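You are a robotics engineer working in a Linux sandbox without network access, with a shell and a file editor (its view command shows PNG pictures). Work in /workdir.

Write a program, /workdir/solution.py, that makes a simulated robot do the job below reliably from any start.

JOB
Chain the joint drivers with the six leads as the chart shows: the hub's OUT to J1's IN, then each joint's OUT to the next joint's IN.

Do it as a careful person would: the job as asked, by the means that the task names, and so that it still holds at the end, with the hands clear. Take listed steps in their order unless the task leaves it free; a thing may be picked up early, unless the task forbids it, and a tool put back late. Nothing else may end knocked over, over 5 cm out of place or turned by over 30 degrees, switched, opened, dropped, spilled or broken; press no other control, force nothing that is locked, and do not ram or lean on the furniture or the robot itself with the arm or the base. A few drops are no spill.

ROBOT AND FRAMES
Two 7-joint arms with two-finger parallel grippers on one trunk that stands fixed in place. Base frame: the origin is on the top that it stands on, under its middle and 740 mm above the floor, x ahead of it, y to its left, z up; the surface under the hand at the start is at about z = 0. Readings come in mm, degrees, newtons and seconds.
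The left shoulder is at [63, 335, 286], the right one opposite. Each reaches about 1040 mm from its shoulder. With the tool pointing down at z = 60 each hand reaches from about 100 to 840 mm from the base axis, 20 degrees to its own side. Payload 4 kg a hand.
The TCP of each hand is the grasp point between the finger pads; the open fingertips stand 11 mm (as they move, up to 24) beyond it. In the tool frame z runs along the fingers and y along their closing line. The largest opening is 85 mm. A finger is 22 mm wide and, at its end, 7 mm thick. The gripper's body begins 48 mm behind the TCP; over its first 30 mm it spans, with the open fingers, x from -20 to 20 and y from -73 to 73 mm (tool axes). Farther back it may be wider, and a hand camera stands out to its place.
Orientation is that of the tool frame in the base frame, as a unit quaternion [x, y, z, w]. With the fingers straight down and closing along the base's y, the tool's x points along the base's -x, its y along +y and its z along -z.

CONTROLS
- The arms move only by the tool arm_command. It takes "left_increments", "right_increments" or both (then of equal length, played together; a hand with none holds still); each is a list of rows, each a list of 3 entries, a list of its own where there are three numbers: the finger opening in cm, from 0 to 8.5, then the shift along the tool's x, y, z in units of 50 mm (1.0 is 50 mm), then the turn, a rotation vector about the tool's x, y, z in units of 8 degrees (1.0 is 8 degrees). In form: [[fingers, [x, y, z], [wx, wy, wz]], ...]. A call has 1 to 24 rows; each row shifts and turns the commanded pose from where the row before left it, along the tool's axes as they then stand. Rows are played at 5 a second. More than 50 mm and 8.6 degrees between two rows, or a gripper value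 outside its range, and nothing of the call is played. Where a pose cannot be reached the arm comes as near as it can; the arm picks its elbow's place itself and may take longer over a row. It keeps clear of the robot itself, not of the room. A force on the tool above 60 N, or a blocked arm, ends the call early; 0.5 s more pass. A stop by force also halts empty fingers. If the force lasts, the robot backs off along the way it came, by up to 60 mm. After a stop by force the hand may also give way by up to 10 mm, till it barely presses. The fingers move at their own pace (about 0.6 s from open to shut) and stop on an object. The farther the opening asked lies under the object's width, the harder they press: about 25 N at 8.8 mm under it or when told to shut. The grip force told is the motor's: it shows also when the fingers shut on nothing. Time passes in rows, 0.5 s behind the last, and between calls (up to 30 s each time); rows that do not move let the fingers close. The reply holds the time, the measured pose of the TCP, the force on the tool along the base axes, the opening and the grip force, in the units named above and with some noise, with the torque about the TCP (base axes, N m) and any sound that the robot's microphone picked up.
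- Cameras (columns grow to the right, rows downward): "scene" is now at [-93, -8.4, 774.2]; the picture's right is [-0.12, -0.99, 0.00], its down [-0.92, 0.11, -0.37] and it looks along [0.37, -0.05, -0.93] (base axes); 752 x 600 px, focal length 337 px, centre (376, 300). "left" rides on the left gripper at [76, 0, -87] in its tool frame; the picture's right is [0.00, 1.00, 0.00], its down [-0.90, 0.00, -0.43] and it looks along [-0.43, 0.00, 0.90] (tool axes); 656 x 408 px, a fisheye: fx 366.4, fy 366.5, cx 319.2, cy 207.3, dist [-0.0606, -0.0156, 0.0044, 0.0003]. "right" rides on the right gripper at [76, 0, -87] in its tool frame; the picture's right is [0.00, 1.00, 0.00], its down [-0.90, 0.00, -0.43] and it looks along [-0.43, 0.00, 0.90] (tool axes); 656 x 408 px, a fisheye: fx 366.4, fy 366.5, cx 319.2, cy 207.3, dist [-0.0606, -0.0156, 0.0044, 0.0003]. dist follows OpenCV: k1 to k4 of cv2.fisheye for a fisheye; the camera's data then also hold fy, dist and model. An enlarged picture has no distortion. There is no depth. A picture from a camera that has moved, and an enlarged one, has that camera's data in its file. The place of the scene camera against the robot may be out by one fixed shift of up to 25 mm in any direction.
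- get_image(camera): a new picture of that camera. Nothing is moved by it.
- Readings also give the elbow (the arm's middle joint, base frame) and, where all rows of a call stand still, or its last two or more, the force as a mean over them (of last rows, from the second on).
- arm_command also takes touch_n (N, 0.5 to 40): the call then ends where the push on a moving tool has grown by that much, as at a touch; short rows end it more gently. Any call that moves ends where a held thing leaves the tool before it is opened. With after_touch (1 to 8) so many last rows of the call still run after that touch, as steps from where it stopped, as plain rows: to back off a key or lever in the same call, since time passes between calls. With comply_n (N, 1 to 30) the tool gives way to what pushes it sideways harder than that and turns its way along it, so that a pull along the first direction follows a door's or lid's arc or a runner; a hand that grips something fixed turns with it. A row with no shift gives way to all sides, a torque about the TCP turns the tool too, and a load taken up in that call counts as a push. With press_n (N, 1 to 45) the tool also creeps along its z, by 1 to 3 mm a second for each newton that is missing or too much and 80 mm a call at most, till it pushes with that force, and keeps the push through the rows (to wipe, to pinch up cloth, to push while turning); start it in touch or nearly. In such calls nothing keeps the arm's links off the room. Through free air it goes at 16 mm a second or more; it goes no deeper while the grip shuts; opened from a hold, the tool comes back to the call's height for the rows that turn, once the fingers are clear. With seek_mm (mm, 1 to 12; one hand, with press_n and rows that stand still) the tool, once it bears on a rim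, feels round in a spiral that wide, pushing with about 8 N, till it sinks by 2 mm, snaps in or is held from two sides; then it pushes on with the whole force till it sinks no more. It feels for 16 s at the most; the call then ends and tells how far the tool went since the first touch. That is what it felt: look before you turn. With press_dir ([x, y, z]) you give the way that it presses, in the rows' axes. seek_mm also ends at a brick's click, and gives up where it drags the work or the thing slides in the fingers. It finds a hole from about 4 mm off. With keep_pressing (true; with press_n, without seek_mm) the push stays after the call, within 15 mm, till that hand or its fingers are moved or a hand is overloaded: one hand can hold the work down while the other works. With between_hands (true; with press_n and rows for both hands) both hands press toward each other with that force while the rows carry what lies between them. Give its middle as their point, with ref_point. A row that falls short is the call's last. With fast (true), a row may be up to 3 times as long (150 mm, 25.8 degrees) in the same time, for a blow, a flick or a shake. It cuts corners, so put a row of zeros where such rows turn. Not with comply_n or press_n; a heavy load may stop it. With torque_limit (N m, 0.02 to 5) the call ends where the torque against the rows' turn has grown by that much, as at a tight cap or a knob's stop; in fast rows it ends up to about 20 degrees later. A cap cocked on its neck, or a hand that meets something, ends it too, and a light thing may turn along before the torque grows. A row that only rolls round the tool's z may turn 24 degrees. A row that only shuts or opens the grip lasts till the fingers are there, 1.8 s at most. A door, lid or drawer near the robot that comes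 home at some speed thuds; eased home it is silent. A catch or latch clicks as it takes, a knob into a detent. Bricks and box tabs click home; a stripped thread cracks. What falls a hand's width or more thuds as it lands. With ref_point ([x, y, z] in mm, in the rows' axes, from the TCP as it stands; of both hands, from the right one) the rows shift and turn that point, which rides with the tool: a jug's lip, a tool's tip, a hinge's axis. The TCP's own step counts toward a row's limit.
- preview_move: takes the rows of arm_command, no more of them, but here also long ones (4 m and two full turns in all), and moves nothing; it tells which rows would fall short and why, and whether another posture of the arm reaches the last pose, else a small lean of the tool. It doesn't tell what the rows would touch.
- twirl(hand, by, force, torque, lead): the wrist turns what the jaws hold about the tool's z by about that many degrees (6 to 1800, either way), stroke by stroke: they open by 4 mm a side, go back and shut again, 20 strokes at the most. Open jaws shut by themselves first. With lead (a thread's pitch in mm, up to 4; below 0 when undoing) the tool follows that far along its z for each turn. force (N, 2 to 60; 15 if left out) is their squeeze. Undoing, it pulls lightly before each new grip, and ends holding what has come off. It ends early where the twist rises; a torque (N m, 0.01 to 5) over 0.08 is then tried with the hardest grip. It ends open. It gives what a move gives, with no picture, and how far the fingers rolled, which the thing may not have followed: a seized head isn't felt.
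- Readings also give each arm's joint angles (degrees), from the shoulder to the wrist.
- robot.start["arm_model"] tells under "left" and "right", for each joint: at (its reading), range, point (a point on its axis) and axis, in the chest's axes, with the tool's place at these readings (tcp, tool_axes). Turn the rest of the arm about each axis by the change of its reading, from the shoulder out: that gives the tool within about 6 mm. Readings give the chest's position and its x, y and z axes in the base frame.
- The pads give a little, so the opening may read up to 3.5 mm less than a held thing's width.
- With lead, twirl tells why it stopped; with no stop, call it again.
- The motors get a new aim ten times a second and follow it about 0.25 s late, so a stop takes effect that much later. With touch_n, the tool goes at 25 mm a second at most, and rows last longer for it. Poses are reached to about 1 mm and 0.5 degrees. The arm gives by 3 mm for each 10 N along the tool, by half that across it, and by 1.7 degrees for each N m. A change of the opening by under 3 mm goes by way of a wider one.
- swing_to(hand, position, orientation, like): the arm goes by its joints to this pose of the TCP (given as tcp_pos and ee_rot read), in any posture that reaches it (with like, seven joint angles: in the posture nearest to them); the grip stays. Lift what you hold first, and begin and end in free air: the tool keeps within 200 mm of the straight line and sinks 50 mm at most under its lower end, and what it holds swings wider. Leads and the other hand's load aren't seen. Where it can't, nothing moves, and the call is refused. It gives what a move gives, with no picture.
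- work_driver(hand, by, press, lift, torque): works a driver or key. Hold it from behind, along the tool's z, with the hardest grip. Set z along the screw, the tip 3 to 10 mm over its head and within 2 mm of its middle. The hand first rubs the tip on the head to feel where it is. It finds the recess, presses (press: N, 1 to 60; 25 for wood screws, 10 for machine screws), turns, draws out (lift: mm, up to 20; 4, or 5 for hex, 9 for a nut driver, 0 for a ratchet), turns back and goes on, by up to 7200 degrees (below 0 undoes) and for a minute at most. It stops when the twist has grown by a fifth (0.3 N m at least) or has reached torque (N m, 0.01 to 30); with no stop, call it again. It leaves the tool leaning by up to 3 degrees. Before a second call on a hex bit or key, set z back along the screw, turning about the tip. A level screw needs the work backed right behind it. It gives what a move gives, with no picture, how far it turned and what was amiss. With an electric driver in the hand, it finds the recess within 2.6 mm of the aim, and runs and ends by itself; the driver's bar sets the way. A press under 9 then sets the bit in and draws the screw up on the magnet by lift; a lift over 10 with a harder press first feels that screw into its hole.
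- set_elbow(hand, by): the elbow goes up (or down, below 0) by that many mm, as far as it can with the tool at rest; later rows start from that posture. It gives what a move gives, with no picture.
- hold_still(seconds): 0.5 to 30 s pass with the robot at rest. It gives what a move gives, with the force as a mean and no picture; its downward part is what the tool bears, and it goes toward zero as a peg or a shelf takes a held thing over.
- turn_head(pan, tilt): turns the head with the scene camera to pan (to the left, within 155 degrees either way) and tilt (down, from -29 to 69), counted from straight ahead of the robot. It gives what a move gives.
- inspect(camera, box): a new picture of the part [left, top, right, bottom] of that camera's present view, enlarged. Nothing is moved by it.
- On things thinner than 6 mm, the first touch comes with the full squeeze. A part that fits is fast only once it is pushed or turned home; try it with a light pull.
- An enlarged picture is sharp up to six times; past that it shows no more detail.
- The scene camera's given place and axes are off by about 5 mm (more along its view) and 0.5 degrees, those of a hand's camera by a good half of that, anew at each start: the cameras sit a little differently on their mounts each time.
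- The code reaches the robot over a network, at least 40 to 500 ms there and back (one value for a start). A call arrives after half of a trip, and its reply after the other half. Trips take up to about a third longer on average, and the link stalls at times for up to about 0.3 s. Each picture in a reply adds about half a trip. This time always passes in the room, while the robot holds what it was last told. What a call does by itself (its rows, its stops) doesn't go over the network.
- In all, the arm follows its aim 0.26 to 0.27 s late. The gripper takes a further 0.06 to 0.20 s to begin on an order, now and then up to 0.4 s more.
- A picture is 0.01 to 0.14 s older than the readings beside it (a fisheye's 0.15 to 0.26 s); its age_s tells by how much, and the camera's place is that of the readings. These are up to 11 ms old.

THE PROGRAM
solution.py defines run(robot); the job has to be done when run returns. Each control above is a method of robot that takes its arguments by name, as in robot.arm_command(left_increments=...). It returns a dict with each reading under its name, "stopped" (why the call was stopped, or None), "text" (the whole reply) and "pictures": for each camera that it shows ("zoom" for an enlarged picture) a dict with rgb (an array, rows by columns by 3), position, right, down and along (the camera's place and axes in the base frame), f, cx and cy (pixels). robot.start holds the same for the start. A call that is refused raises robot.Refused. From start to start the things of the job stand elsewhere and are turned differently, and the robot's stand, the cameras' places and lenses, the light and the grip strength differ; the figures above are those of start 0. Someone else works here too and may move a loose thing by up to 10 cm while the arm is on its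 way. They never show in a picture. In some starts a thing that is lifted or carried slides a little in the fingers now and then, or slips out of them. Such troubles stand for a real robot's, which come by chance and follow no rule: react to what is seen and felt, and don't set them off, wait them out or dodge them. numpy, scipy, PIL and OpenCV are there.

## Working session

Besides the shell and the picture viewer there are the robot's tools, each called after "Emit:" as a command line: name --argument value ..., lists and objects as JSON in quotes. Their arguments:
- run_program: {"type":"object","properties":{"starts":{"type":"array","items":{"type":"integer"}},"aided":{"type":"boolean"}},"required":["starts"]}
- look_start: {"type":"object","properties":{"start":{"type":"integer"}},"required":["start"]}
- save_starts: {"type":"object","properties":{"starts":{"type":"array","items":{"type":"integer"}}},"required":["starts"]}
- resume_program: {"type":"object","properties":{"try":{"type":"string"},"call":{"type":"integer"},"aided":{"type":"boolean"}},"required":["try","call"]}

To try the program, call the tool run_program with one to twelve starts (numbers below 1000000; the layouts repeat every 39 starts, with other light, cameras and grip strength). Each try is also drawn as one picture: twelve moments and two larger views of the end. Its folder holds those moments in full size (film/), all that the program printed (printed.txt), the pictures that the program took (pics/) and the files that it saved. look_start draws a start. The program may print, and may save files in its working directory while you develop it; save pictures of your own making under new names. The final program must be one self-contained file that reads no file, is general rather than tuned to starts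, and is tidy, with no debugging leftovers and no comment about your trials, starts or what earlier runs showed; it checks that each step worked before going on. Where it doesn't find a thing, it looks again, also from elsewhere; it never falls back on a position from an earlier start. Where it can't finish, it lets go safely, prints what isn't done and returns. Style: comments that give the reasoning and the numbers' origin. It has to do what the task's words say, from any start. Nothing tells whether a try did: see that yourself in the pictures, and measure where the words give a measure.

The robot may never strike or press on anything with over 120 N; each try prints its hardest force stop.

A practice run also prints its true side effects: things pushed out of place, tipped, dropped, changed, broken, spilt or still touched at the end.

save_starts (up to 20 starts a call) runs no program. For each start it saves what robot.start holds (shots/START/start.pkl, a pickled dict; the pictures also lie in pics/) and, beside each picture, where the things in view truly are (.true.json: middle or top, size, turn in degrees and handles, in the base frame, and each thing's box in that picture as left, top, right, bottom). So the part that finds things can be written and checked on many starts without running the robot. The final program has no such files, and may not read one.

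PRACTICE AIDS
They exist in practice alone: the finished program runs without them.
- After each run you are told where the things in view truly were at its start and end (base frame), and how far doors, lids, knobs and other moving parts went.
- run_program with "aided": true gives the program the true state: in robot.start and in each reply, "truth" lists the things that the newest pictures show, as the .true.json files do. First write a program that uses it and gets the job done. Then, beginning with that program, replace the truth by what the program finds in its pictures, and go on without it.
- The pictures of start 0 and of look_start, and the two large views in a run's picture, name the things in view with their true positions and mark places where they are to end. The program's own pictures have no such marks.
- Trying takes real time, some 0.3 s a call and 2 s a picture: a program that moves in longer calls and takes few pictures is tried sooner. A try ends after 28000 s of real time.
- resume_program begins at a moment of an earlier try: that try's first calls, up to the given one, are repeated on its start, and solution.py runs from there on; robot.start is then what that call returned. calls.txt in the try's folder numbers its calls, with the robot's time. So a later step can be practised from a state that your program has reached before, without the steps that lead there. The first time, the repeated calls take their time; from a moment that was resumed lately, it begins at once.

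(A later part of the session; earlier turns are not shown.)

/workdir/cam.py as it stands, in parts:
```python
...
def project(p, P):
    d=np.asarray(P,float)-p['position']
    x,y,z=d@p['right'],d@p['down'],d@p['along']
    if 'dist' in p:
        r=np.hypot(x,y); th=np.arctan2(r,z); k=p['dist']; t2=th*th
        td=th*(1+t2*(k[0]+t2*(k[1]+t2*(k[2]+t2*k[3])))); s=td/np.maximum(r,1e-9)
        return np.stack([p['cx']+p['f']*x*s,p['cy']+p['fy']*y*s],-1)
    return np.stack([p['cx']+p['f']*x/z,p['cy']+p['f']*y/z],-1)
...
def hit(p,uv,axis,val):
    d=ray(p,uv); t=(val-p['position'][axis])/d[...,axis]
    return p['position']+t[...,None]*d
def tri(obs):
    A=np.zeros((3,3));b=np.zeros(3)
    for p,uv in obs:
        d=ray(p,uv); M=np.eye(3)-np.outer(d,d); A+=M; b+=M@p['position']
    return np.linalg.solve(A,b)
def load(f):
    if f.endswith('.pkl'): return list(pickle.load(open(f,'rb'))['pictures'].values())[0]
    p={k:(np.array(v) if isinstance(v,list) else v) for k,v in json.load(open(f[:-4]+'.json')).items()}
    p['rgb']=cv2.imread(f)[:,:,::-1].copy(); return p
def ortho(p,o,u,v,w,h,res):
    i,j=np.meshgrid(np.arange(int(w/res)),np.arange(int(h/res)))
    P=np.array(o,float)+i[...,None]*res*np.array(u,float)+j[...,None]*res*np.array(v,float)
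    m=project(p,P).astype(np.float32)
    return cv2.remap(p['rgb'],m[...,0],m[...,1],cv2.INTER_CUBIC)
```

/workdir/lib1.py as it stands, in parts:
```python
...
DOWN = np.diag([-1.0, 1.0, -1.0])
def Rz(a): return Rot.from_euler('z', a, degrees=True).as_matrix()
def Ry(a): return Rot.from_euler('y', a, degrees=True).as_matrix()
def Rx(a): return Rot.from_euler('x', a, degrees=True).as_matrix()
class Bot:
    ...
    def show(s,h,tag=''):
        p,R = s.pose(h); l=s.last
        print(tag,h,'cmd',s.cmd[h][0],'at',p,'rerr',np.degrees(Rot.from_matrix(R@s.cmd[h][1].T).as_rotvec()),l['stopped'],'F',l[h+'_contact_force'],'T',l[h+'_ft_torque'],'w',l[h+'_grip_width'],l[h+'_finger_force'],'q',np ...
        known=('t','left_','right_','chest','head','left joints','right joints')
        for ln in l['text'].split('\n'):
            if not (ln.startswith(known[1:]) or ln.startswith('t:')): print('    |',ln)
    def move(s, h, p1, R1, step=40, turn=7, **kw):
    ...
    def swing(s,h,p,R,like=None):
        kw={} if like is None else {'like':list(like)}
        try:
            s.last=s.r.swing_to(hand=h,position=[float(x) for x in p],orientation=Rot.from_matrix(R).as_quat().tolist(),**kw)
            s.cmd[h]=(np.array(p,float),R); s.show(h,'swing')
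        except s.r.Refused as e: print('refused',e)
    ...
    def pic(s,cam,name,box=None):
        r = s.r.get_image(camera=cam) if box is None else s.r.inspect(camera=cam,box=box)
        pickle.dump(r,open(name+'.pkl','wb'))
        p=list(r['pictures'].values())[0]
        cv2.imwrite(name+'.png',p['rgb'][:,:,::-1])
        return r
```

```bash
cd /workdir/runs/007*; cat printed.txt | cut -c1-230; python3 - <<'E'
import cv2,numpy as np
ims=[cv2.imread(f'b{n}.png') for n in range(3)]
cv2.imwrite('/workdir/tmp/b.jpg',cv2.resize(np.hstack(ims),None,fx=.7,fy=.7))
E
```

```text
move left cmd [237.   43.5  58.5] at [237.4  43.2  58.6] rerr [-0.1  0.   0.1] None F [-0.4, -0.1, 0.2] T [-0.02, -0.01, -0.03] w 15.1 24.8 q [ 45.  31. -18. 126.  20.  26. 102.] t 25.7
move left cmd [240.   43.5  58.5] at [240.4  42.6  59.2] rerr [0.  0.1 0. ] None F [-2.3, 0.7, 0.7] T [0.0, 0.02, 0.0] w 15.1 24.5 q [ 44.  31. -18. 125.  20.  27. 102.] t 27.9
move left cmd [242.   43.5  58.5] at [242.3  43.8  58.3] rerr [0.  0.1 0.2] None F [-0.4, 1.7, -2.7] T [0.02, 0.08, 0.02] w 15.1 24.8 q [ 44.  31. -18. 125.  20.  27. 102.] t 29.3
move left cmd [244.   43.5  58.5] at [242.5  43.6  58.3] rerr [0.1 0.2 0.1] None F [-3.2, 2.8, 0.1] T [0.07, 0.04, 0.09] w 14.9 24.8 q [ 44.  31. -18. 125.  20.  27. 102.] t 30.6
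move left cmd [246.   43.5  58.5] at [244.   43.8  58.4] rerr [0.1 0.2 0.1] None F [-3.7, 0.9, 0.6] T [0.04, 0.06, 0.05] w 14.9 25.2 q [ 43.  31. -18. 125.  20.  27. 103.] t 32.0
move left cmd [248.   43.5  58.5] at [246.6  43.7  58.4] rerr [0.5 0.  0. ] None F [-4.7, 3.6, 0.7] T [0.08, 0.08, 0.07] w 14.9 24.5 q [ 44.  31. -18. 124.  20.  28. 103.] t 33.4
move left cmd [250.   43.5  58.5] at [247.1  43.8  58.5] rerr [ 0.3  0.2 -0.1] None F [-7.0, 2.5, -0.8] T [0.05, 0.12, 0.04] w 14.9 24.8 q [ 43.  31. -18. 124.  20.  28. 103.] t 34.7
move left cmd [252.   43.5  58.5] at [247.9  43.9  58.5] rerr [ 0.3  0.3 -0.2] None F [-8.3, 0.7, -1.7] T [0.02, 0.18, -0.01] w 14.9 24.6 q [ 43.  31. -18. 124.  20.  28. 103.] t 36.0
move left cmd [254.   43.5  58.5] at [249.1  43.9  58.4] rerr [ 0.3  0.5 -0.3] None F [-12.1, 0.4, 1.4] T [0.0, 0.16, 0.0] w 14.9 25.0 q [ 42.  32. -18. 124.  20.  28. 104.] t 37.3
move left cmd [256.   43.5  58.5] at [251.4  44.   58.2] rerr [ 0.3  0.3 -0.2] None F [-9.6, 1.0, 0.6] T [0.05, 0.15, 0.02] w 14.9 24.7 q [ 42.  32. -18. 124.  20.  28. 104.] t 38.6
move left cmd [258.   43.5  58.5] at [252.5  43.5  58.3] rerr [ 0.5  0.3 -0.1] None F [-9.7, 2.7, 1.3] T [0.05, 0.08, 0.04] w 14.9 24.8 q [ 42.  32. -18. 124.  20.  28. 104.] t 40.0
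    [([256.0, 44.0, 40.0], -90.0, 89), ([204.0, -54.0, 7.0], -111.0, 90)]
move left cmd [253.   43.5  58.5] at [252.6  43.5  58.2] rerr [0.3 0.  0. ] None F [-1.2, 2.6, -1.7] T [0.05, 0.07, 0.08] w 14.9 25.0 q [ 43.  32. -18. 124.  21.  28. 103.] t 42.6
move left cmd [251.   43.5  58.5] at [252.5  43.5  58.2] rerr [ 0.2 -0.2  0.2] None F [2.6, 3.0, -2.7] T [0.03, 0.03, 0.03] w 14.9 24.6 q [ 43.  31. -18. 124.  21.  28. 103.] t 43.9
move left cmd [250.   43.5  58.5] at [252.5  43.4  58.1] rerr [ 0.2 -0.3  0.3] None F [4.4, 3.9, -4.2] T [0.02, 0.02, 0.04] w 14.9 24.9 q [ 43.  31. -18. 124.  21.  27. 103.] t 45.0
move left cmd [249.   43.5  58.5] at [252.5  43.4  58.1] rerr [ 0.2 -0.3  0.3] None F [5.7, 2.0, -4.0] T [0.06, 0.01, 0.05] w 14.9 25.0 q [ 43.  31. -18. 124.  21.  27. 102.] t 46.2
move left cmd [248.   43.5  58.5] at [252.4  43.3  58.1] rerr [ 0.2 -0.5  0.5] None F [9.1, 5.1, -4.6] T [0.08, -0.05, 0.12] w 14.9 25.0 q [ 44.  31. -17. 124.  21.  27. 102.] t 47.4
move left cmd [246.   43.5  58.5] at [251.2  43.5  58. ] rerr [ 0.1 -0.6  0.5] None F [10.0, 4.0, -4.6] T [0.07, -0.05, 0.08] w 14.9 24.8 q [ 44.  31. -17. 124.  21.  27. 102.] t 48.7
move left cmd [244.   43.5  58.5] at [250.1  43.6  58. ] rerr [ 0.1 -0.6  0.5] None F [9.0, 3.9, -5.4] T [0.06, -0.07, 0.09] w 14.9 25.1 q [ 44.  31. -17. 124.  21.  27. 102.] t 50.0
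move left cmd [237.   43.5  58.5] at [237.   41.5  59.7] rerr [ 0.1 -0.2  0. ] None F [0.2, -0.6, 0.5] T [-0.02, 0.0, 0.02] w 14.9 25.4 q [ 45.  31. -18. 125.  21.  27. 101.] t 52.4
    | heard: pop
    [([241.0, 42.0, 42.0], -90.0, 89), ([205.0, -54.0, 7.0], -114.0, 90)]
```

View /workdir/tmp/b.jpg

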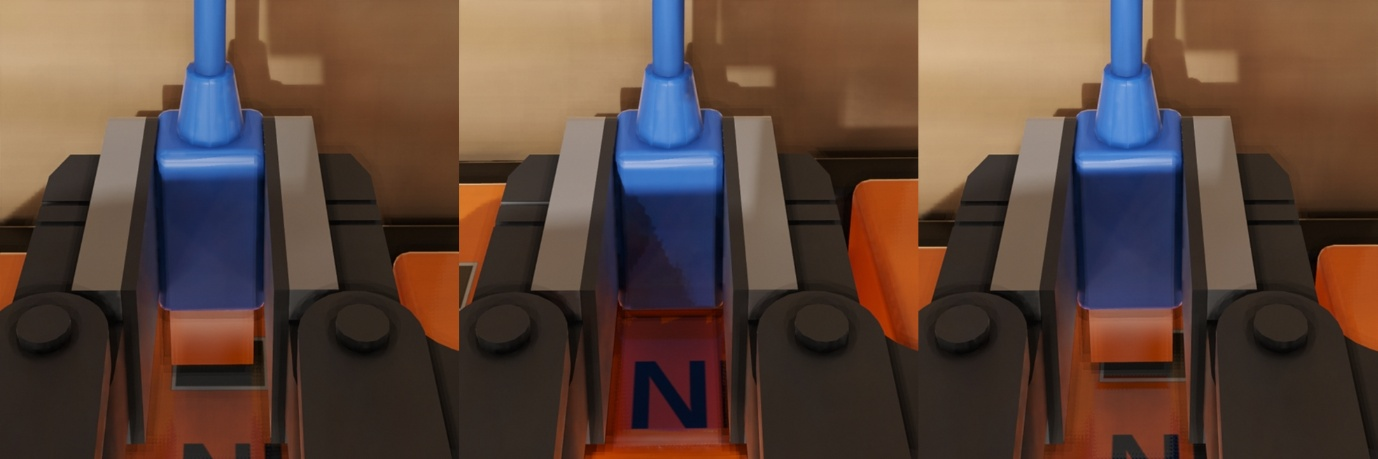

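```bash
cd /workdir; cat > tmp/rowpos.py <<'E'
import sys; sys.path.insert(0,'/workdir')
from cam import *
from scipy.optimize import least_squares
np.set_printoptions(precision=0,suppress=True)
for s in range(39):
    p=load(f'shots/{s}/pics/000_scene.png')
    T=json.load(open(f'shots/{s}/pics/000_scene.true.json'))['things']
    P=np.array([t['centre'] for t in T if 'plug' in t['name']]); B=np.array([t['box'] for t in T if 'plug' in t['name']]); U=(B[:,:2]+B[:,2:])/2
    p0=p['position'].copy()
    def f(x):
        p['position']=p0+x; return np.r_[(project(p,P)-U).ravel(),x*0.02]
    x=least_squares(f,np.zeros(3),loss='soft_l1').x; f(x)
    im=ortho(p,[450,400,68],[0,-1,0],[-1,0,0],900,300,1.0)
    h=cv2.cvtColor(im,cv2.COLOR_RGB2HSV)
    m=((h[...,0]>4)&(h[...,0]<19)&(h[...,1]>165)&(h[...,2]>120)).astype(np.uint8)
    m=cv2.morphologyEx(m,cv2.MORPH_CLOSE,np.ones((9,25)));m=cv2.morphologyEx(m,cv2.MORPH_OPEN,np.ones((41,41)))
    n,l,st,c=cv2.connectedComponentsWithStats(m); k=1+st[1:,4].argmax()
    r=cv2.minAreaRect(np.argwhere(l==k)[:,::-1].astype(np.float32))
    a=st[k]; print(s,x,'back x',450-a[1],'y',400-a[0],400-a[0]-a[2],'len',a[2],'ang %.1f'%((r[2]+45)%90-45), round(p['f']),p0, pickle.load(open(f'shots/{s}/start.pkl','rb'))['left_tcp_pos'],pickle.load(open(f'shots/{s}/start.pkl','rb'))['right_tcp_pos'])
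a=load('shots/0/pics/000_scene.png'); b=load('shots/0/pics/000_left.png'); c=load('shots/0/pics/000_right.png')
print('chart top left',tri([(a,(253,119)),(b,(638,207))]),'top right',tri([(a,(452,93)),(c,(517,322))]),'bottom right',hit(c,(440,86),2,0))
print('wall', hit(c,(300,255),2,0))
E
python3 tmp/rowpos.py
```

```text
0 [-10.  -3. -15.] back x 331 y 149 -351 len 500 ang 0.0 337 [-93.  -8. 774.] [543.6, -1.6, 286.3] [425.2, -414.6, 358.9]
1 [-10.   2.  -8.] back x 325 y 149 -351 len 500 ang 0.0 294 [-97.  -1. 772.] [458.2, 38.4, 373.9] [376.3, -264.1, 335.1]
2 [-16.  16. -17.] back x 331 y 148 -355 len 503 ang 0.0 306 [-97. -21. 773.] [457.6, 42.9, 373.2] [509.3, -478.0, 312.0]
3 [-9. -1.  3.] back x 328 y 148 -351 len 499 ang 0.9 280 [-83. -15. 782.] [456.4, 54.3, 373.9] [361.5, -283.9, 359.9]
4 [-15. -15. -11.] back x 279 y -4 -301 len 297 ang 0.4 313 [-94.   6. 773.] [403.7, 220.1, 366.1] [420.8, -185.8, 326.4]
5 [ -4.  13. -16.] back x 329 y 145 -351 len 496 ang 0.0 294 [-91.  18. 776.] [455.2, 64.9, 374.2] [416.2, -350.0, 320.4]
6 [-5. -8. -1.] back x 327 y 147 -344 len 491 ang 0.0 360 [-94. -22. 776.] [459.6, 14.5, 368.8] [499.3, -375.3, 321.3]
7 [12. 17. -3.] back x 324 y 152 -351 len 503 ang 0.2 286 [-97.  19. 773.] [368.2, 76.9, 358.8] [380.1, -259.0, 363.6]
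8 [-16.  -0. -16.] back x 281 y 201 -302 len 503 ang 0.0 362 [-94.   4. 773.] [435.5, 147.5, 323.4] [414.0, -200.1, 264.9]
9 [-16.  -3. -14.] back x 278 y 201 -283 len 484 ang 0.6 372 [-94.  -5. 773.] [411.2, 205.4, 305.9] [420.5, -186.4, 350.4]
10 [ -1. -15. -15.] back x 275 y 142 -134 len 276 ang 0.0 320 [-96. -18. 773.] [541.1, 49.0, 304.0] [452.1, -434.4, 356.8]
11 [-8. -5. -7.] back x 326 y 150 -343 len 493 ang 0.0 334 [-90. -17. 777.] [535.7, 91.6, 296.5] [401.8, -366.1, 318.5]
12 [ -9. -14. -15.] back x 325 y 200 -300 len 500 ang 0.0 283 [-93. -15. 775.] [405.9, 216.1, 326.0] [420.0, -187.8, 325.3]Traceback (most recent call last):
  File "/workdir/tmp/rowpos.py", line 8, in <module>
    P=np.array([t['centre'] for t in T if 'plug' in t['name']]); B=np.array([t['box'] for t in T if 'plug' in t['name']]); U=(B[:,:2]+B[:,2:])/2
                                                                             ~^^^^^^^
KeyError: 'box'
```

```bash
cd /workdir; sed -i "s/if 'plug' in t\['name'\]/if 'plug' in t['name'] and 'box' in t/g; s/for s in range(39)/for s in range(13,39)/" tmp/rowpos.py; sed -i "s/, round(p\['f'\]),p0, pickle.*$/)/" tmp/rowpos.py; python3 tmp/rowpos.py | paste - - 
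```

```text
13 [ -6.  10. -18.] back x 280 y 202 -298 len 500 ang -0.3	14 [ 9. 12. -5.] back x 327 y 197 -303 len 500 ang 0.0
15 [-11.   1.  -9.] back x 332 y 149 -355 len 504 ang -0.3	16 [ 5. -2. -1.] back x 329 y 150 -353 len 503 ang 0.0
17 [-4.  9. -7.] back x 326 y 148 -342 len 490 ang 0.0	18 [  7.   4. -16.] back x 327 y 153 -353 len 506 ang 0.0
19 [-0.  6. -8.] back x 327 y 147 -354 len 501 ang -0.2	20 [  7. -21. -19.] back x 329 y 149 -337 len 486 ang 0.3
21 [-14.   8. -19.] back x 278 y 101 -403 len 504 ang -0.3	22 [ 16.   9. -14.] back x 329 y 201 -292 len 493 ang 0.7
23 [-16. -12. -15.] back x 330 y 151 -356 len 507 ang 0.0	24 [ 14.  -1. -17.] back x 326 y 146 -351 len 497 ang -0.4
25 [-14.  -9. -12.] back x 308 y 140 -133 len 273 ang 0.0	26 [ 7.  2. -4.] back x 276 y 189 48 len 141 ang 0.0
27 [ 8. -6. -6.] back x 327 y 99 -404 len 503 ang -0.1	28 [ -9.  -5. -25.] back x 297 y 144 -330 len 474 ang 0.0
29 [ 2. 16. -6.] back x 326 y 143 -340 len 483 ang 0.2	30 [  9. -11.   3.] back x 326 y 150 -350 len 500 ang 0.0
31 [ 3. 11. -4.] back x 328 y 151 -353 len 504 ang -0.6	32 [ -8. -21. -18.] back x 324 y 148 -349 len 497 ang 0.3
33 [  4. -16.  -5.] back x 307 y 149 -71 len 220 ang 0.0	34 [  6. -12.  -8.] back x 326 y -164 -335 len 171 ang 0.0
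35 [ 3. 21.  3.] back x 277 y 143 -354 len 497 ang 0.0	36 [ -1. -20. -14.] back x 316 y 148 -329 len 477 ang 0.0
37 [ 12.  13. -12.] back x 326 y 149 -352 len 501 ang 0.0	38 [10. -2. -2.] back x 324 y -162 -307 len 145 ang 0.0
chart top left [523. 162. 271.] top right [ 546. -252.  270.] bottom right [ 392. -262.    0.]	wall [ 638. -441.    0.]
```

```bash
cd /workdir; cat lib1.py > solution.py; cat >> solution.py <<'E'
def run(robot):
    b=Bot(robot)
    b.grip['left']=0
    def tr(r): print('   ',[(t['centre'],t['yaw'],t['tilt']) for t in r['truth'] if 'blue plug' in t['name']])
    tip=np.array([-27.5,0,18.3])
    def pose(x,dy,dz,R): return np.array([268+x,44+dy,40+dz])-R@tip
    def trial(tag,dy,dz,R,seek=False):
        print('==',tag)
        b.move('left',pose(-4,dy,dz,R),R)
        if seek:
            b.last=robot.arm_command(left_increments=[[0,[0,0,0],[0,0,0]]]*3,press_n=18,seek_mm=5,press_dir=(R.T@[1,0,0]).tolist()); b.show('left','seek'); b.cmd['left']=b.pose('left')
        else:
            b.move('left',pose(22,dy,dz,R),R,step=3,touch_n=22)
        p,Rm=b.pose('left'); print('   tip',p+Rm@tip)
        if 'truth' in b.last: tr(b.last)
        b.move('left',p-[20,0,0],R,step=5)
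        if 'truth' in b.last: tr(b.last)
    trial('nominal',0,0,DOWN)
    trial('dy1.5',1.5,0,DOWN)
    trial('dz1.5',0,1.5,DOWN)
    trial('dz-1.5',0,-1.5,DOWN)
    trial('seek',2,-3,DOWN,True)
    trial('yaw4',0,0,Rz(4)@DOWN)
    trial('roll4',0,0,Rx(4)@DOWN)
    trial('pitch-5',0,0,Ry(-5)@DOWN)
    tr(b.pic('left','b2',[240,200,400,360]))
    trial('pitch-10',0,0,Ry(-10)@DOWN)
    tr(b.pic('left','b3',[240,200,400,360]))
E
```

```text
(no output)
```

Emit:
resume_program --try "runs/006_start0" --call 22 --aided true

```text
start 0: the program ran to its end; ended at 81 s after 29 calls; force stops 0; side effects: bus blue lead a is still touched; picture: runs/008_start0/film.png
truly, at the start (base frame, mm): red lead middle [40.0, 149.0, 6.0]; red plug middle [115.0, 219.0, 7.0], turned -66.0 degrees; red plug middle [147.0, 184.0, 7.0], turned -61.0 degrees; white lead middle [47.0, 111.0, 3.0]; white plug middle [157.0, 106.0, 7.0], turned -106.0 degrees; white plug middle [138.0, 59.0, 7.0], turned -99.0 degrees; blue lead middle [95.0, -31.0, 3.0]; blue plug middle [199.0, -1.0, 7.0], turned -88.0 degrees; blue plug middle [201.0, -53.0, 7.0], turned -88.0 degrees; yellow lead middle [74.0, -109.0, 3.0]; yellow plug middle [181.0, -95.0, 7.0], turned -97.0 degrees; yellow plug middle [175.0, -147.0, 7.0], turned -97.0 degrees; green lead middle [122.0, -219.0, 3.0]; green plug middle [228.0, -199.0, 7.0], turned -94.0 degrees; green plug middle [225.0, -251.0, 7.0], turned -94.0 degrees; purple lead middle [123.0, -362.0, 3.0]
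truly, at the end (base frame, mm): red lead middle [40.0, 149.0, 6.0]; red plug middle [115.0, 219.0, 7.0], turned -66.0 degrees; red plug middle [147.0, 184.0, 7.0], turned -61.0 degrees; white lead middle [47.0, 112.0, 3.0]; white plug middle [157.0, 106.0, 7.0], turned -106.0 degrees; white plug middle [138.0, 59.0, 7.0], turned -101.0 degrees; blue lead middle [120.0, 24.0, 10.0]; blue plug middle [232.0, 44.0, 36.0], turned -90.0 degrees; blue plug middle [205.0, -54.0, 7.0], turned -116.0 degrees; yellow lead middle [74.0, -109.0, 3.0]; yellow plug middle [181.0, -95.0, 7.0], turned -97.0 degrees; yellow plug middle [175.0, -147.0, 7.0], turned -97.0 degrees; green lead middle [122.0, -219.0, 3.0]; green plug middle [228.0, -199.0, 7.0], turned -94.0 degrees; green plug middle [225.0, -251.0, 7.0], turned -94.0 degrees; purple lead middle [123.0, -362.0, 3.0]
.2] None F [-0.5, -0.3, -0.6] T [-0.03, -0.02, 0.01] w 14.8 25.4 q [ 47.  32. -18. 122.  21.  32.  99.] t 67.5
    | heard: pop
    [([238.0, 44.0, 41.0], -90.0, 90), ([205.0, -54.0, 7.0], -116.0, 90)]
== pitch-5
move left cmd [235.   44.   55.8] at [236.3  43.7  56.8] rerr [-0.1  0.2  0.1] None F [-0.3, -0.4, -0.7] T [0.0, 0.0, -0.05] w 14.8 24.9 q [ 53.  29. -12. 128.  27.  23.  92.] t 68.8
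move left cmd [261.   44.   55.8] at [251.7  44.   56.3] rerr [ 0.2  0.6 -0.1] stopped in row 9 (left hand): the force on the tool changed by as much as was asked; the commanded pose now lies on the row's line, as far along as the tool got F [-0.5, 1.5, 0.4] T [0.02, 0.1, 0.0] w 14.8 24.7 q [ 49.  30. -14. 126.  27.  24.  95.] t 71.8
    | heard: snap
    | stopped in row 9 (left hand): the force on the tool changed by as much as was asked; the commanded pose now lies on the row's line, as far along as the tool got
   tip [280.5  44.   40.1]
    [([257.0, 44.0, 39.0], -90.0, 94), ([205.0, -54.0, 7.0], -116.0, 90)]
move left cmd [231.7  44.   56.3] at [231.5  43.2  55.3] rerr [-0.5 -0.7 -0.1] None F [0.3, 0.0, -0.4] T [0.02, -0.03, 0.0] w 14.8 24.8 q [ 55.  29. -11. 129.  29.  21.  89.] t 73.5
    | heard: pop
    [([237.0, 43.0, 38.0], -90.0, 95), ([205.0, -54.0, 7.0], -116.0, 90)]
    [([237.0, 43.0, 38.0], -90.0, 95), ([205.0, -54.0, 7.0], -116.0, 90)]
== pitch-10
move left cmd [233.7  44.   53.2] at [234.1  43.3  52.4] rerr [-0.3 -0.4 -0. ] None F [0.0, 0.1, 0.3] T [-0.03, 0.03, -0.03] w 14.8 24.6 q [ 66.  29.  -1. 132.  35.  18.  80.] t 75.3
move left cmd [259.7  44.   53.2] at [245.2  44.2  53.4] rerr [-0.2  0.1 -0.2] stopped in row 9 (left hand): the force on the tool changed by as much as was asked; the commanded pose now lies on the row's line, as far along as the tool got F [1.4, -0.8, 0.2] T [-0.01, 0.16, -0.04] w 14.8 24.7 q [ 62.  29.  -4. 130.  34.  19.  83.] t 78.1
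    | stopped in row 9 (left hand): the force on the tool changed by as much as was asked; the commanded pose now lies on the row's line, as far along as the tool got
   tip [275.4  44.   40.1]
    [([252.0, 44.0, 36.0], -90.0, 100), ([205.0, -54.0, 7.0], -116.0, 90)]
move left cmd [225.2  44.2  53.4] at [224.6  44.2  52.5] rerr [-0.2 -0.6  0.1] None F [0.5, 0.3, 0.6] T [0.04, -0.01, 0.0] w 14.8 24.8 q [ 68.  29.  -1. 132.  35.  18.  77.] t 79.8
    [([232.0, 44.0, 36.0], -90.0, 100), ([205.0, -54.0, 7.0], -116.0, 90)]
    [([232.0, 44.0, 36.0], -90.0, 100), ([205.0, -54.0, 7.0], -116.0, 90)]
```

```bash
cd /workdir/runs/008*; cat printed.txt | sed 's/stopped in row.*tool got/STOP/; s/ q \[.*\] t/ t/' | grep -v '| STOP' | cut -c1-330
```

```text
== nominal
move left cmd [236.5  44.   58.3] at [236.8  43.7  58.8] rerr [-0.1  0.   0.1] None F [-0.5, 0.0, 0.1] T [-0.03, -0.02, -0.03] w 15.1 24.8 t 25.7
move left cmd [262.5  44.   58.3] at [253.5  44.   58.2] rerr [ 0.3  0.9 -0.5] None F [-17.6, 0.8, 1.4] T [0.0, 0.27, 0.07] w 14.8 24.7 t 28.5
    | heard: snap
   tip [280.7  43.9  39.5]
    [([257.0, 44.0, 40.0], -90.0, 89), ([205.0, -54.0, 7.0], -112.0, 90)]
move left cmd [233.5  44.   58.2] at [234.6  43.7  57.7] rerr [ 0.  -0.2  0. ] None F [0.5, -0.6, -0.2] T [0.03, -0.01, 0.0] w 14.8 24.7 t 30.6
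    | heard: pop
    [([239.0, 44.0, 40.0], -90.0, 90), ([205.0, -54.0, 7.0], -114.0, 90)]
== dy1.5
move left cmd [236.5  45.5  58.3] at [236.9  44.5  58.7] rerr [ 0.  -0.1  0. ] None F [-0.2, -0.3, 0.0] T [0.0, 0.02, 0.01] w 14.8 24.8 t 31.7
move left cmd [262.5  45.5  58.3] at [253.5  44.5  58.2] rerr [ 0.1  0.9 -0.6] None F [-19.3, -2.9, 1.0] T [-0.04, 0.25, 0.0] w 14.8 25.1 t 34.5
    | heard: snap
   tip [280.7  44.3  39.5]
    [([257.0, 45.0, 40.0], -91.0, 89), ([205.0, -54.0, 7.0], -114.0, 90)]
move left cmd [233.5  44.5  58.2] at [235.   43.6  59. ] rerr [ 0.  -0.2  0. ] None F [0.6, 0.3, -0.1] T [-0.02, 0.01, -0.01] w 14.8 24.8 t 36.6
    | heard: pop
    [([239.0, 44.0, 41.0], -90.0, 90), ([205.0, -54.0, 7.0], -115.0, 90)]
== dz1.5
move left cmd [236.5  44.   59.8] at [238.1  43.4  61.1] rerr [ 0.  -0.1  0. ] None F [0.2, -0.4, -0.4] T [0.0, 0.05, 0.0] w 14.8 25.2 t 37.8
move left cmd [262.5  44.   59.8] at [253.5  44.   58.9] rerr [ 0.5  1.  -0.5] None F [-20.1, 0.0, -0.5] T [-0.01, 0.29, 0.03] w 14.8 24.7 t 40.5
    | heard: snap
   tip [280.7  43.9  40.1]
    [([257.0, 44.0, 41.0], -90.0, 87), ([205.0, -54.0, 7.0], -115.0, 90)]
move left cmd [233.5  44.   58.9] at [235.5  42.7  60.9] rerr [ 0.  -0.2  0. ] None F [-0.6, 0.0, -0.6] T [0.01, 0.01, -0.01] w 14.8 25.0 t 42.7
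    | heard: pop
    [([239.0, 43.0, 43.0], -90.0, 89), ([205.0, -54.0, 7.0], -115.0, 90)]
== dz-1.5
move left cmd [236.5  44.   56.8] at [238.1  43.8  57.9] rerr [ 0.  -0.1  0. ] None F [-0.3, 0.0, -0.6] T [0.03, 0.02, 0.0] w 14.8 24.7 t 43.9
move left cmd [262.5  44.   56.8] at [253.3  43.7  58.6] rerr [ 0.3  0.5 -0.3] None F [-19.6, 2.0, 8.4] T [0.03, 0.06, 0.05] w 14.8 24.8 t 46.7
    | heard: snap
   tip [280.7  43.6  40.1]
    [([257.0, 44.0, 41.0], -90.0, 88), ([205.0, -54.0, 7.0], -115.0, 90)]
move left cmd [233.3  43.7  58.6] at [234.2  43.3  60.2] rerr [ 0.  -0.2  0. ] None F [0.0, 0.1, -0.3] T [0.02, 0.03, 0.04] w 14.8 25.0 t 48.9
    | heard: pop
    [([238.0, 43.0, 42.0], -90.0, 89), ([205.0, -54.0, 7.0], -115.0, 90)]
== seek
move left cmd [236.5  46.   55.3] at [237.5  45.5  57. ] rerr [ 0.  -0.1  0. ] None F [-0.5, -0.1, 0.1] T [0.03, 0.03, 0.03] w 14.8 24.5 t 50.1
seek left cmd [236.5  46.   55.3] at [253.8  44.6  58.8] rerr [ 0.5  2.1 -0.8] stopped in row 3 (left hand): it sank and bears again, or is held from two sides; the commanded pose is now the measured one F [-1.5, -0.1, -0.3] T [0.02, -0.08, 0.09] w 14.8 24.9 t 53.7
    | the left tool went since the first touch: [9.7, 0.1, 1.0]
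    | heard: snap
    | stopped in row 3 (left hand): it sank and bears again, or is held from two sides; the commanded pose is now the measured one
   tip [280.6  44.4  39.5]
    [([257.0, 45.0, 41.0], -91.0, 88), ([205.0, -54.0, 7.0], -116.0, 90)]
move left cmd [233.8  44.6  58.8] at [233.9  44.4  58.2] rerr [ 0.   0.3 -0.3] None F [-0.5, -0.1, 0.7] T [0.0, 0.0, 0.03] w 14.8 25.2 t 55.4
    | heard: pop
    [([238.0, 44.0, 40.0], -90.0, 90), ([205.0, -54.0, 7.0], -116.0, 90)]
== yaw4
move left cmd [236.6  42.1  58.3] at [236.4  41.3  58.4] rerr [-0.1 -0.  -0.1] None F [-0.6, 0.0, -0.1] T [0.04, 0.01, 0.01] w 14.8 25.0 t 56.6
move left cmd [262.6  42.1  58.3] at [253.2  43.   58.1] rerr [ 0.2  0.9 -0.9] None F [-18.6, -1.3, 3.9] T [-0.03, 0.24, -0.06] w 14.8 24.6 t 59.3
    | heard: snap
   tip [280.4  44.5  39.4]
    [([257.0, 43.0, 40.0], -87.0, 89), ([205.0, -54.0, 7.0], -116.0, 90)]
move left cmd [233.2  43.   58.1] at [233.3  43.2  58.4] rerr [ 0.   0.  -0.2] None F [-0.1, 0.4, 1.0] T [0.0, 0.0, -0.03] w 14.8 24.8 t 61.4
    | heard: pop
    [([237.0, 43.0, 41.0], -86.0, 90), ([205.0, -54.0, 7.0], -116.0, 90)]
== roll4
move left cmd [236.5  42.7  58.3] at [236.3  43.   59.2] rerr [-0.3 -0.1 -0. ] None F [1.2, 0.3, -0.1] T [0.01, 0.02, 0.01] w 14.8 25.5 t 62.5
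move left cmd [262.5  42.7  58.3] at [253.5  43.   58.3] rerr [ 0.   0.9 -0.5] None F [-17.4, 0.4, 0.3] T [-0.08, 0.23, 0.09] w 14.8 24.6 t 65.3
    | heard: snap
   tip [280.7  44.   39.6]
    [([257.0, 44.0, 40.0], -91.0, 89), ([205.0, -54.0, 7.0], -116.0, 90)]
move left cmd [233.5  43.   58.3] at [234.2  42.7  58.9] rerr [-0.2 -0.1 -0.2] None F [-0.5, -0.3, -0.6] T [-0.03, -0.02, 0.01] w 14.8 25.4 t 67.5
    | heard: pop
    [([238.0, 44.0, 41.0], -90.0, 90), ([205.0, -54.0, 7.0], -116.0, 90)]
== pitch-5
move left cmd [235.   44.   55.8] at [236.3  43.7  56.8] rerr [-0.1  0.2  0.1] None F [-0.3, -0.4, -0.7] T [0.0, 0.0, -0.05] w 14.8 24.9 t 68.8
move left cmd [261.   44.   55.8] at [251.7  44.   56.3] rerr [ 0.2  0.6 -0.1] STOP F [-0.5, 1.5, 0.4] T [0.02, 0.1, 0.0] w 14.8 24.7 t 71.8
    | heard: snap
   tip [280.5  44.   40.1]
    [([257.0, 44.0, 39.0], -90.0, 94), ([205.0, -54.0, 7.0], -116.0, 90)]
move left cmd [231.7  44.   56.3] at [231.5  43.2  55.3] rerr [-0.5 -0.7 -0.1] None F [0.3, 0.0, -0.4] T [0.02, -0.03, 0.0] w 14.8 24.8 t 73.5
    | heard: pop
    [([237.0, 43.0, 38.0], -90.0, 95), ([205.0, -54.0, 7.0], -116.0, 90)]
    [([237.0, 43.0, 38.0], -90.0, 95), ([205.0, -54.0, 7.0], -116.0, 90)]
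== pitch-10
move left cmd [233.7  44.   53.2] at [234.1  43.3  52.4] rerr [-0.3 -0.4 -0. ] None F [0.0, 0.1, 0.3] T [-0.03, 0.03, -0.03] w 14.8 24.6 t 75.3
move left cmd [259.7  44.   53.2] at [245.2  44.2  53.4] rerr [-0.2  0.1 -0.2] STOP F [1.4, -0.8, 0.2] T [-0.01, 0.16, -0.04] w 14.8 24.7 t 78.1
   tip [275.4  44.   40.1]
    [([252.0, 44.0, 36.0], -90.0, 100), ([205.0, -54.0, 7.0], -116.0, 90)]
move left cmd [225.2  44.2  53.4] at [224.6  44.2  52.5] rerr [-0.2 -0.6  0.1] None F [0.5, 0.3, 0.6] T [0.04, -0.01, 0.0] w 14.8 24.8 t 79.8
    [([232.0, 44.0, 36.0], -90.0, 100), ([205.0, -54.0, 7.0], -116.0, 90)]
    [([232.0, 44.0, 36.0], -90.0, 100), ([205.0, -54.0, 7.0], -116.0, 90)]
```

```bash
cd /workdir; cat lib1.py > solution.py; cat >> solution.py <<'E'
def run(robot):
    b=Bot(robot)
    for h,s in (('left',1),('right',-1)):
        p,R=b.pose(h)
        b.move(h,[p[0],p[1],max(p[2],380)],R)
        b.swing(h,[330,s*600,380],Rz(90*s)@DOWN,[-45,10,0,80,0,90,135])
    b.pic('scene','s0',[180,190,580,450])
    b.swing('left',[180,0,260],Ry(15)@DOWN,[60,10,0,100,0,70,120])
    b.move('left',[180,170,220],Ry(15)@DOWN)
    b.pic('left','l0')
    b.move('left',[180,-30,220],Ry(15)@DOWN)
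    b.pic('left','l1')
    b.pic('left','l1z',[130,0,510,380])
    b.move('left',[200,-250,220],Ry(15)@DOWN)
    b.pic('left','l2')
    b.pic('left','l2z',[130,0,510,380])
E
```

```text
(no output)
```

Emit:
run_program --starts '[21,27,31,35,9,33,8,18,25,36,13,1]' --aided true

```text
start 21: the program ran to its end; ended at 34 s after 14 calls; force stops 0; side effects: none; picture: runs/009_start21/film.png
truly, at the start (base frame, mm): red lead middle [62.0, 138.0, 3.0]; red plug middle [132.0, 221.0, 7.0], turned -54.0 degrees; red plug middle [162.0, 179.0, 7.0], turned -54.0 degrees; white lead middle [-19.0, 47.0, 3.0]; white plug middle [88.0, 65.0, 7.0], turned -95.0 degrees; white plug middle [84.0, 14.0, 7.0], turned -95.0 degrees; blue lead middle [34.0, -111.0, 4.0]; blue plug middle [106.0, -31.0, 7.0], turned -53.0 degrees; blue plug middle [136.0, -73.0, 7.0], turned -58.0 degrees; yellow lead middle [66.0, -163.0, 4.0]; yellow plug middle [173.0, -137.0, 7.0], turned -86.0 degrees; yellow plug middle [168.0, -186.0, 7.0], turned -91.0 degrees; green lead middle [60.0, -249.0, 3.0]; green plug middle [168.0, -233.0, 7.0], turned -93.0 degrees; green plug middle [161.0, -284.0, 7.0], turned -98.0 degrees; purple lead middle [60.0, -397.0, 3.0]
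truly, at the end (base frame, mm): red lead middle [62.0, 138.0, 3.0]; red plug middle [132.0, 221.0, 7.0], turned -54.0 degrees; red plug middle [162.0, 179.0, 7.0], turned -54.0 degrees; white lead middle [-19.0, 47.0, 3.0]; white plug middle [88.0, 65.0, 7.0], turned -95.0 degrees; white plug middle [84.0, 14.0, 7.0], turned -95.0 degrees; blue lead middle [34.0, -111.0, 4.0]; blue plug middle [106.0, -31.0, 7.0], turned -53.0 degrees; blue plug middle [136.0, -73.0, 7.0], turned -58.0 degrees; yellow lead middle [66.0, -163.0, 4.0]; yellow plug middle [173.0, -137.0, 7.0], turned -86.0 degrees; yellow plug middle [168.0, -186.0, 7.0], turned -91.0 degrees; green lead middle [60.0, -249.0, 3.0]; green plug middle [168.0, -233.0, 7.0], turned -93.0 degrees; green plug middle [161.0, -284.0, 7.0], turned -98.0 degrees; purple lead middle [60.0, -397.0, 3.0]
move left cmd [459.9  -6.3 380. ] at [459.6  -6.4 379.1] rerr [0. 0. 0.] None F [-0.1, -1.0, -0.1] T [0.0, -0.01, 0.0] w 85.3 0.1 q [ 34.  31. -12.  53.   6.  97. 136.] t 1.4
swing left cmd [330. 600. 380.] at [329.7 600.1 380.1] rerr [-0.1  0.1 -0.1] None F [-0.7, 0.4, 0.4] T [0.03, -0.02, -0.01] w 85.3 0.1 q [-44.   9.   2.  83.  -0.  88. 136.] t 5.8
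move right cmd [ 433.7 -555.4  380. ] at [ 433.4 -555.1  379.1] rerr [-0.1 -0.1 -0.1] None F [-0.5, 1.2, -0.7] T [0.02, 0.06, -0.02] w 85.4 0.0 q [  -9.   18.   32.   74.   -9.   91. -140.] t 7.0
swing right cmd [ 330. -600.  380.] at [ 329.9 -600.4  379.6] rerr [ 0.  -0.2 -0.2] None F [0.1, -0.5, -0.2] T [0.03, 0.03, 0.02] w 85.4 0.1 q [-46.   9.  -1.  83.   0.  88. 135.] t 21.5
swing left cmd [180.   0. 260.] at [179.3  -0.3 259.9] rerr [-0.1 -0.1  0.1] None F [0.4, 0.3, 0.3] T [0.0, 0.03, -0.01] w 85.3 0.0 q [ 54.  14.  -6. 101. -12.  72. 124.] t 27.0
move left cmd [180. 170. 220.] at [181.5 171.5 219.5] rerr [-0.4 -0.1  0.3] None F [-1.1, -0.8, 0.1] T [-0.02, -0.04, -0.03] w 85.3 0.0 q [ 38.   0.   0. 126. -10.  65. 148.] t 28.6
move left cmd [180. -30. 220.] at [178.6 -28.8 222. ] rerr [-0.2 -0.1  0.3] None F [0.1, -1.1, 0.5] T [0.03, 0.01, 0.02] w 85.3 0.0 q [ 56.  20.  -7. 102. -12.  66. 123.] t 31.1
move left cmd [ 200. -250.  220.] at [ 199.6 -250.2  220.2] rerr [-0.1 -0.1  0.2] None F [-0.2, -0.1, -0.5] T [0.01, 0.03, -0.03] w 85.3 0.0 q [ 67.  48.  -4.  52. -11.  86. 111.] t 34.1

start 27: the program ran to its end; ended at 36 s after 14 calls; force stops 0; side effects: none; picture: runs/009_start27/film.png
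truly, at the start (base frame, mm): red lead middle [19.0, 95.0, 5.0]; red plug middle [98.0, 172.0, 7.0], turned -62.0 degrees; red plug middle [129.0, 113.0, 7.0], turned -66.0 degrees; white lead middle [23.0, 56.0, 5.0]; white plug middle [135.0, 48.0, 7.0], turned -107.0 degrees; white plug middle [111.0, 0.0, 7.0], turned -106.0 degrees; blue lead middle [121.0, 56.0, 3.0]; blue plug middle [224.0, 23.0, 7.0], turned -121.0 degrees; blue plug middle [197.0, -21.0, 7.0], turned -121.0 degrees; yellow lead middle [119.0, -154.0, 3.0]; yellow plug middle [217.0, -107.0, 7.0], turned -79.0 degrees; yellow plug middle [228.0, -158.0, 7.0], turned -79.0 degrees; green lead middle [104.0, -255.0, 3.0]; green plug middle [202.0, -210.0, 7.0], turned -80.0 degrees; green plug middle [212.0, -261.0, 7.0], turned -80.0 degrees; purple lead middle [121.0, -416.0, 3.0]
truly, at the end (base frame, mm): red lead middle [19.0, 95.0, 5.0]; red plug middle [98.0, 172.0, 7.0], turned -62.0 degrees; red plug middle [129.0, 113.0, 7.0], turned -66.0 degrees; white lead middle [23.0, 56.0, 5.0]; white plug middle [135.0, 48.0, 7.0], turned -107.0 degrees; white plug middle [111.0, 0.0, 7.0], turned -106.0 degrees; blue lead middle [121.0, 56.0, 3.0]; blue plug middle [224.0, 23.0, 7.0], turned -121.0 degrees; blue plug middle [197.0, -21.0, 7.0], turned -121.0 degrees; yellow lead middle [119.0, -154.0, 3.0]; yellow plug middle [217.0, -107.0, 7.0], turned -79.0 degrees; yellow plug middle [228.0, -158.0, 7.0], turned -79.0 degrees; green lead middle [104.0, -255.0, 3.0]; green plug middle [202.0, -210.0, 7.0], turned -80.0 degrees; green plug middle [212.0, -261.0, 7.0], turned -80.0 degrees; purple lead middle [121.0, -416.0, 3.0]
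move left cmd [459.6 -16.8 380. ] at [459.5 -16.5 379.8] rerr [0. 0. 0.] None F [-1.2, -0.8, 0.2] T [-0.01, 0.01, 0.0] w 85.3 0.0 q [ 36.  32. -12.  51.   6.  98. 135.] t 0.9
swing left cmd [330. 600. 380.] at [330.  599.3 379.9] rerr [-0.2 -0.1  0. ] None F [0.0, -0.2, -0.2] T [-0.01, 0.01, 0.02] w 85.3 0.1 q [-46.   9.  -1.  83.   0.  88. 135.] t 5.5
move right cmd [ 385.3 -494.4  380. ] at [ 385.4 -494.5  380.2] rerr [ 0.  -0.1  0. ] None F [-0.8, -0.4, 0.1] T [-0.01, 0.01, 0.01] w 85.1 0.1 q [   1.    7.   33.   86.   -4.   88. -148.] t 6.5
swing right cmd [ 330. -600.  380.] at [ 330.3 -600.2  379.9] rerr [-0.2 -0.2 -0.3] None F [1.2, -0.2, 0.2] T [-0.03, 0.0, 0.0] w 85.1 0.1 q [-44.   9.   1.  83.  -0.  88. 135.] t 21.6
swing left cmd [180.   0. 260.] at [179.7   0.6 260.3] rerr [ 0.2 -0.1 -0. ] None F [0.5, 0.2, -0.4] T [-0.02, 0.03, 0.01] w 85.3 0.0 q [ 54.  14.  -6. 101. -12.  73. 124.] t 27.5
move left cmd [180. 170. 220.] at [178.6 170.7 221.9] rerr [-0.2  0.1  0. ] None F [0.2, 0.2, 0.0] T [-0.03, -0.03, -0.02] w 85.3 0.2 q [ 38.   0.  -0. 126. -10.  66. 147.] t 29.3
move left cmd [180. -30. 220.] at [180.1 -29.9 218.9] rerr [0.  0.1 0. ] None F [0.6, 0.2, -0.2] T [-0.03, -0.06, -0.03] w 85.3 0.1 q [ 56.  20.  -7. 101. -12.  66. 124.] t 32.3
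move left cmd [ 200. -250.  220.] at [ 197.3 -249.2  219.9] rerr [ 0.2  0.1 -0. ] None F [0.1, -0.5, -0.8] T [0.0, 0.01, 0.0] w 85.3 0.0 q [ 68.  48.  -4.  52. -11.  86. 111.] t 35.3

start 31: the program ran to its end; ended at 24 s after 14 calls; force stops 0; side effects: none; picture: runs/009_start31/film.png
truly, at the start (base frame, mm): red lead middle [92.0, 151.0, 4.0]; red plug middle [184.0, 204.0, 7.0], turned -75.0 degrees; red plug middle [197.0, 174.0, 7.0], turned -64.0 degrees; white lead middle [100.0, 121.0, 5.0]; white plug middle [209.0, 104.0, 7.0], turned -112.0 degrees; white plug middle [186.0, 61.0, 7.0], turned -110.0 degrees; blue lead middle [97.0, -28.0, 3.0]; blue plug middle [198.0, 12.0, 7.0], turned -82.0 degrees; blue plug middle [205.0, -40.0, 7.0], turned -83.0 degrees; yellow lead middle [94.0, -61.0, 6.0]; yellow plug middle [209.0, -98.0, 7.0], turned -116.0 degrees; yellow plug middle [140.0, -157.0, 7.0], turned -134.0 degrees; green lead middle [33.0, -251.0, 6.0]; green plug middle [123.0, -203.0, 8.0], turned 127.0 degrees; green plug middle [132.0, -232.0, 7.0], turned 92.0 degrees; purple lead middle [107.0, -211.0, 3.0]
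truly, at the end (base frame, mm): red lead middle [92.0, 151.0, 4.0]; red plug middle [184.0, 204.0, 7.0], turned -75.0 degrees; red plug middle [197.0, 174.0, 7.0], turned -64.0 degrees; white lead middle [100.0, 121.0, 5.0]; white plug middle [209.0, 104.0, 7.0], turned -112.0 degrees; white plug middle [186.0, 61.0, 7.0], turned -110.0 degrees; blue lead middle [97.0, -28.0, 3.0]; blue plug middle [198.0, 12.0, 7.0], turned -82.0 degrees; blue plug middle [205.0, -40.0, 7.0], turned -83.0 degrees; yellow lead middle [94.0, -61.0, 6.0]; yellow plug middle [209.0, -98.0, 7.0], turned -116.0 degrees; yellow plug middle [140.0, -157.0, 7.0], turned -134.0 degrees; green lead middle [33.0, -251.0, 6.0]; green plug middle [123.0, -203.0, 8.0], turned 127.0 degrees; green plug middle [132.0, -232.0, 7.0], turned 92.0 degrees; purple lead middle [107.0, -211.0, 3.0]
move left cmd [454.3  71.4 380. ] at [454.   71.1 380.3] rerr [0. 0. 0.] None F [-0.4, 0.1, 0.3] T [-0.02, 0.01, -0.01] w 85.2 0.1 q [ 22.  23. -18.  65.   7.  93. 141.] t 0.9
swing left cmd [330. 600. 380.] at [329.5 600.3 380.3] rerr [-0.2 -0.2 -0.2] None F [-0.2, 0.2, 0.7] T [0.03, 0.0, -0.03] w 85.2 0.0 q [-45.   9.   0.  83.  -0.  88. 136.] t 4.9
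move right cmd [ 437.6 -322.2  380. ] at [ 436.  -322.8  381.1] rerr [ 0.1 -0.1  0. ] None F [0.7, 0.1, -0.1] T [0.01, 0.0, -0.01] w 85.4 0.1 q [-51.  36. -97.  82.  36. 100. 140.] t 6.2
swing right cmd [ 330. -600.  380.] at [ 330.  -599.8  379.9] rerr [ 0.2  0.  -0.2] None F [-0.2, -0.2, 0.5] T [0.01, -0.01, -0.02] w 85.4 0.0 q [-48.   9.  -3.  83.   0.  88. 135.] t 11.3
swing left cmd [180.   0. 260.] at [180.   -0.2 260.2] rerr [-0.2  0.1  0. ] None F [-0.1, 0.3, -0.4] T [0.0, 0.01, 0.02] w 85.2 0.0 q [ 53.  14.  -7. 101. -12.  72. 124.] t 17.1
move left cmd [180. 170. 220.] at [178.5 169.3 218.4] rerr [-0.5  0.1  0.3] None F [0.0, 0.4, 0.1] T [-0.03, 0.07, -0.03] w 85.2 0.2 q [ 37.   0.  -1. 127. -11.  65. 147.] t 18.8
move left cmd [180. -30. 220.] at [182.  -32.3 217.1] rerr [-0.1  0.1  0.1] None F [0.2, 0.3, 0.1] T [-0.03, -0.01, -0.01] w 85.2 0.0 q [ 56.  21.  -6. 101. -12.  66. 124.] t 20.9
move left cmd [ 200. -250.  220.] at [ 200.2 -250.8  219.9] rerr [ 0.2  0.1 -0. ] None F [0.9, -0.6, 0.3] T [-0.01, 0.02, 0.0] w 85.2 0.1 q [ 67.  48.  -4.  51. -11.  86. 111.] t 23.5

start 35: the program ran to its end; ended at 34 s after 14 calls; force stops 0; side effects: none; picture: runs/009_start35/film.png
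truly, at the start (base frame, mm): red lead middle [27.0, 213.0, 3.0]; red plug middle [135.0, 217.0, 7.0], turned -102.0 degrees; red plug middle [125.0, 166.0, 7.0], turned -102.0 degrees; white lead middle [18.0, 57.0, 3.0]; white plug middle [110.0, 114.0, 7.0], turned -73.0 degrees; white plug middle [126.0, 64.0, 7.0], turned -73.0 degrees; blue lead middle [-15.0, -33.0, 3.0]; blue plug middle [84.0, 11.0, 7.0], turned -80.0 degrees; blue plug middle [94.0, -40.0, 7.0], turned -80.0 degrees; yellow lead middle [73.0, -76.0, 3.0]; yellow plug middle [180.0, -47.0, 7.0], turned -96.0 degrees; yellow plug middle [175.0, -98.0, 7.0], turned -96.0 degrees; green lead middle [37.0, -149.0, 3.0]; green plug middle [145.0, -161.0, 7.0], turned -111.0 degrees; green plug middle [126.0, -210.0, 7.0], turned -111.0 degrees; purple lead middle [66.0, -266.0, 3.0]
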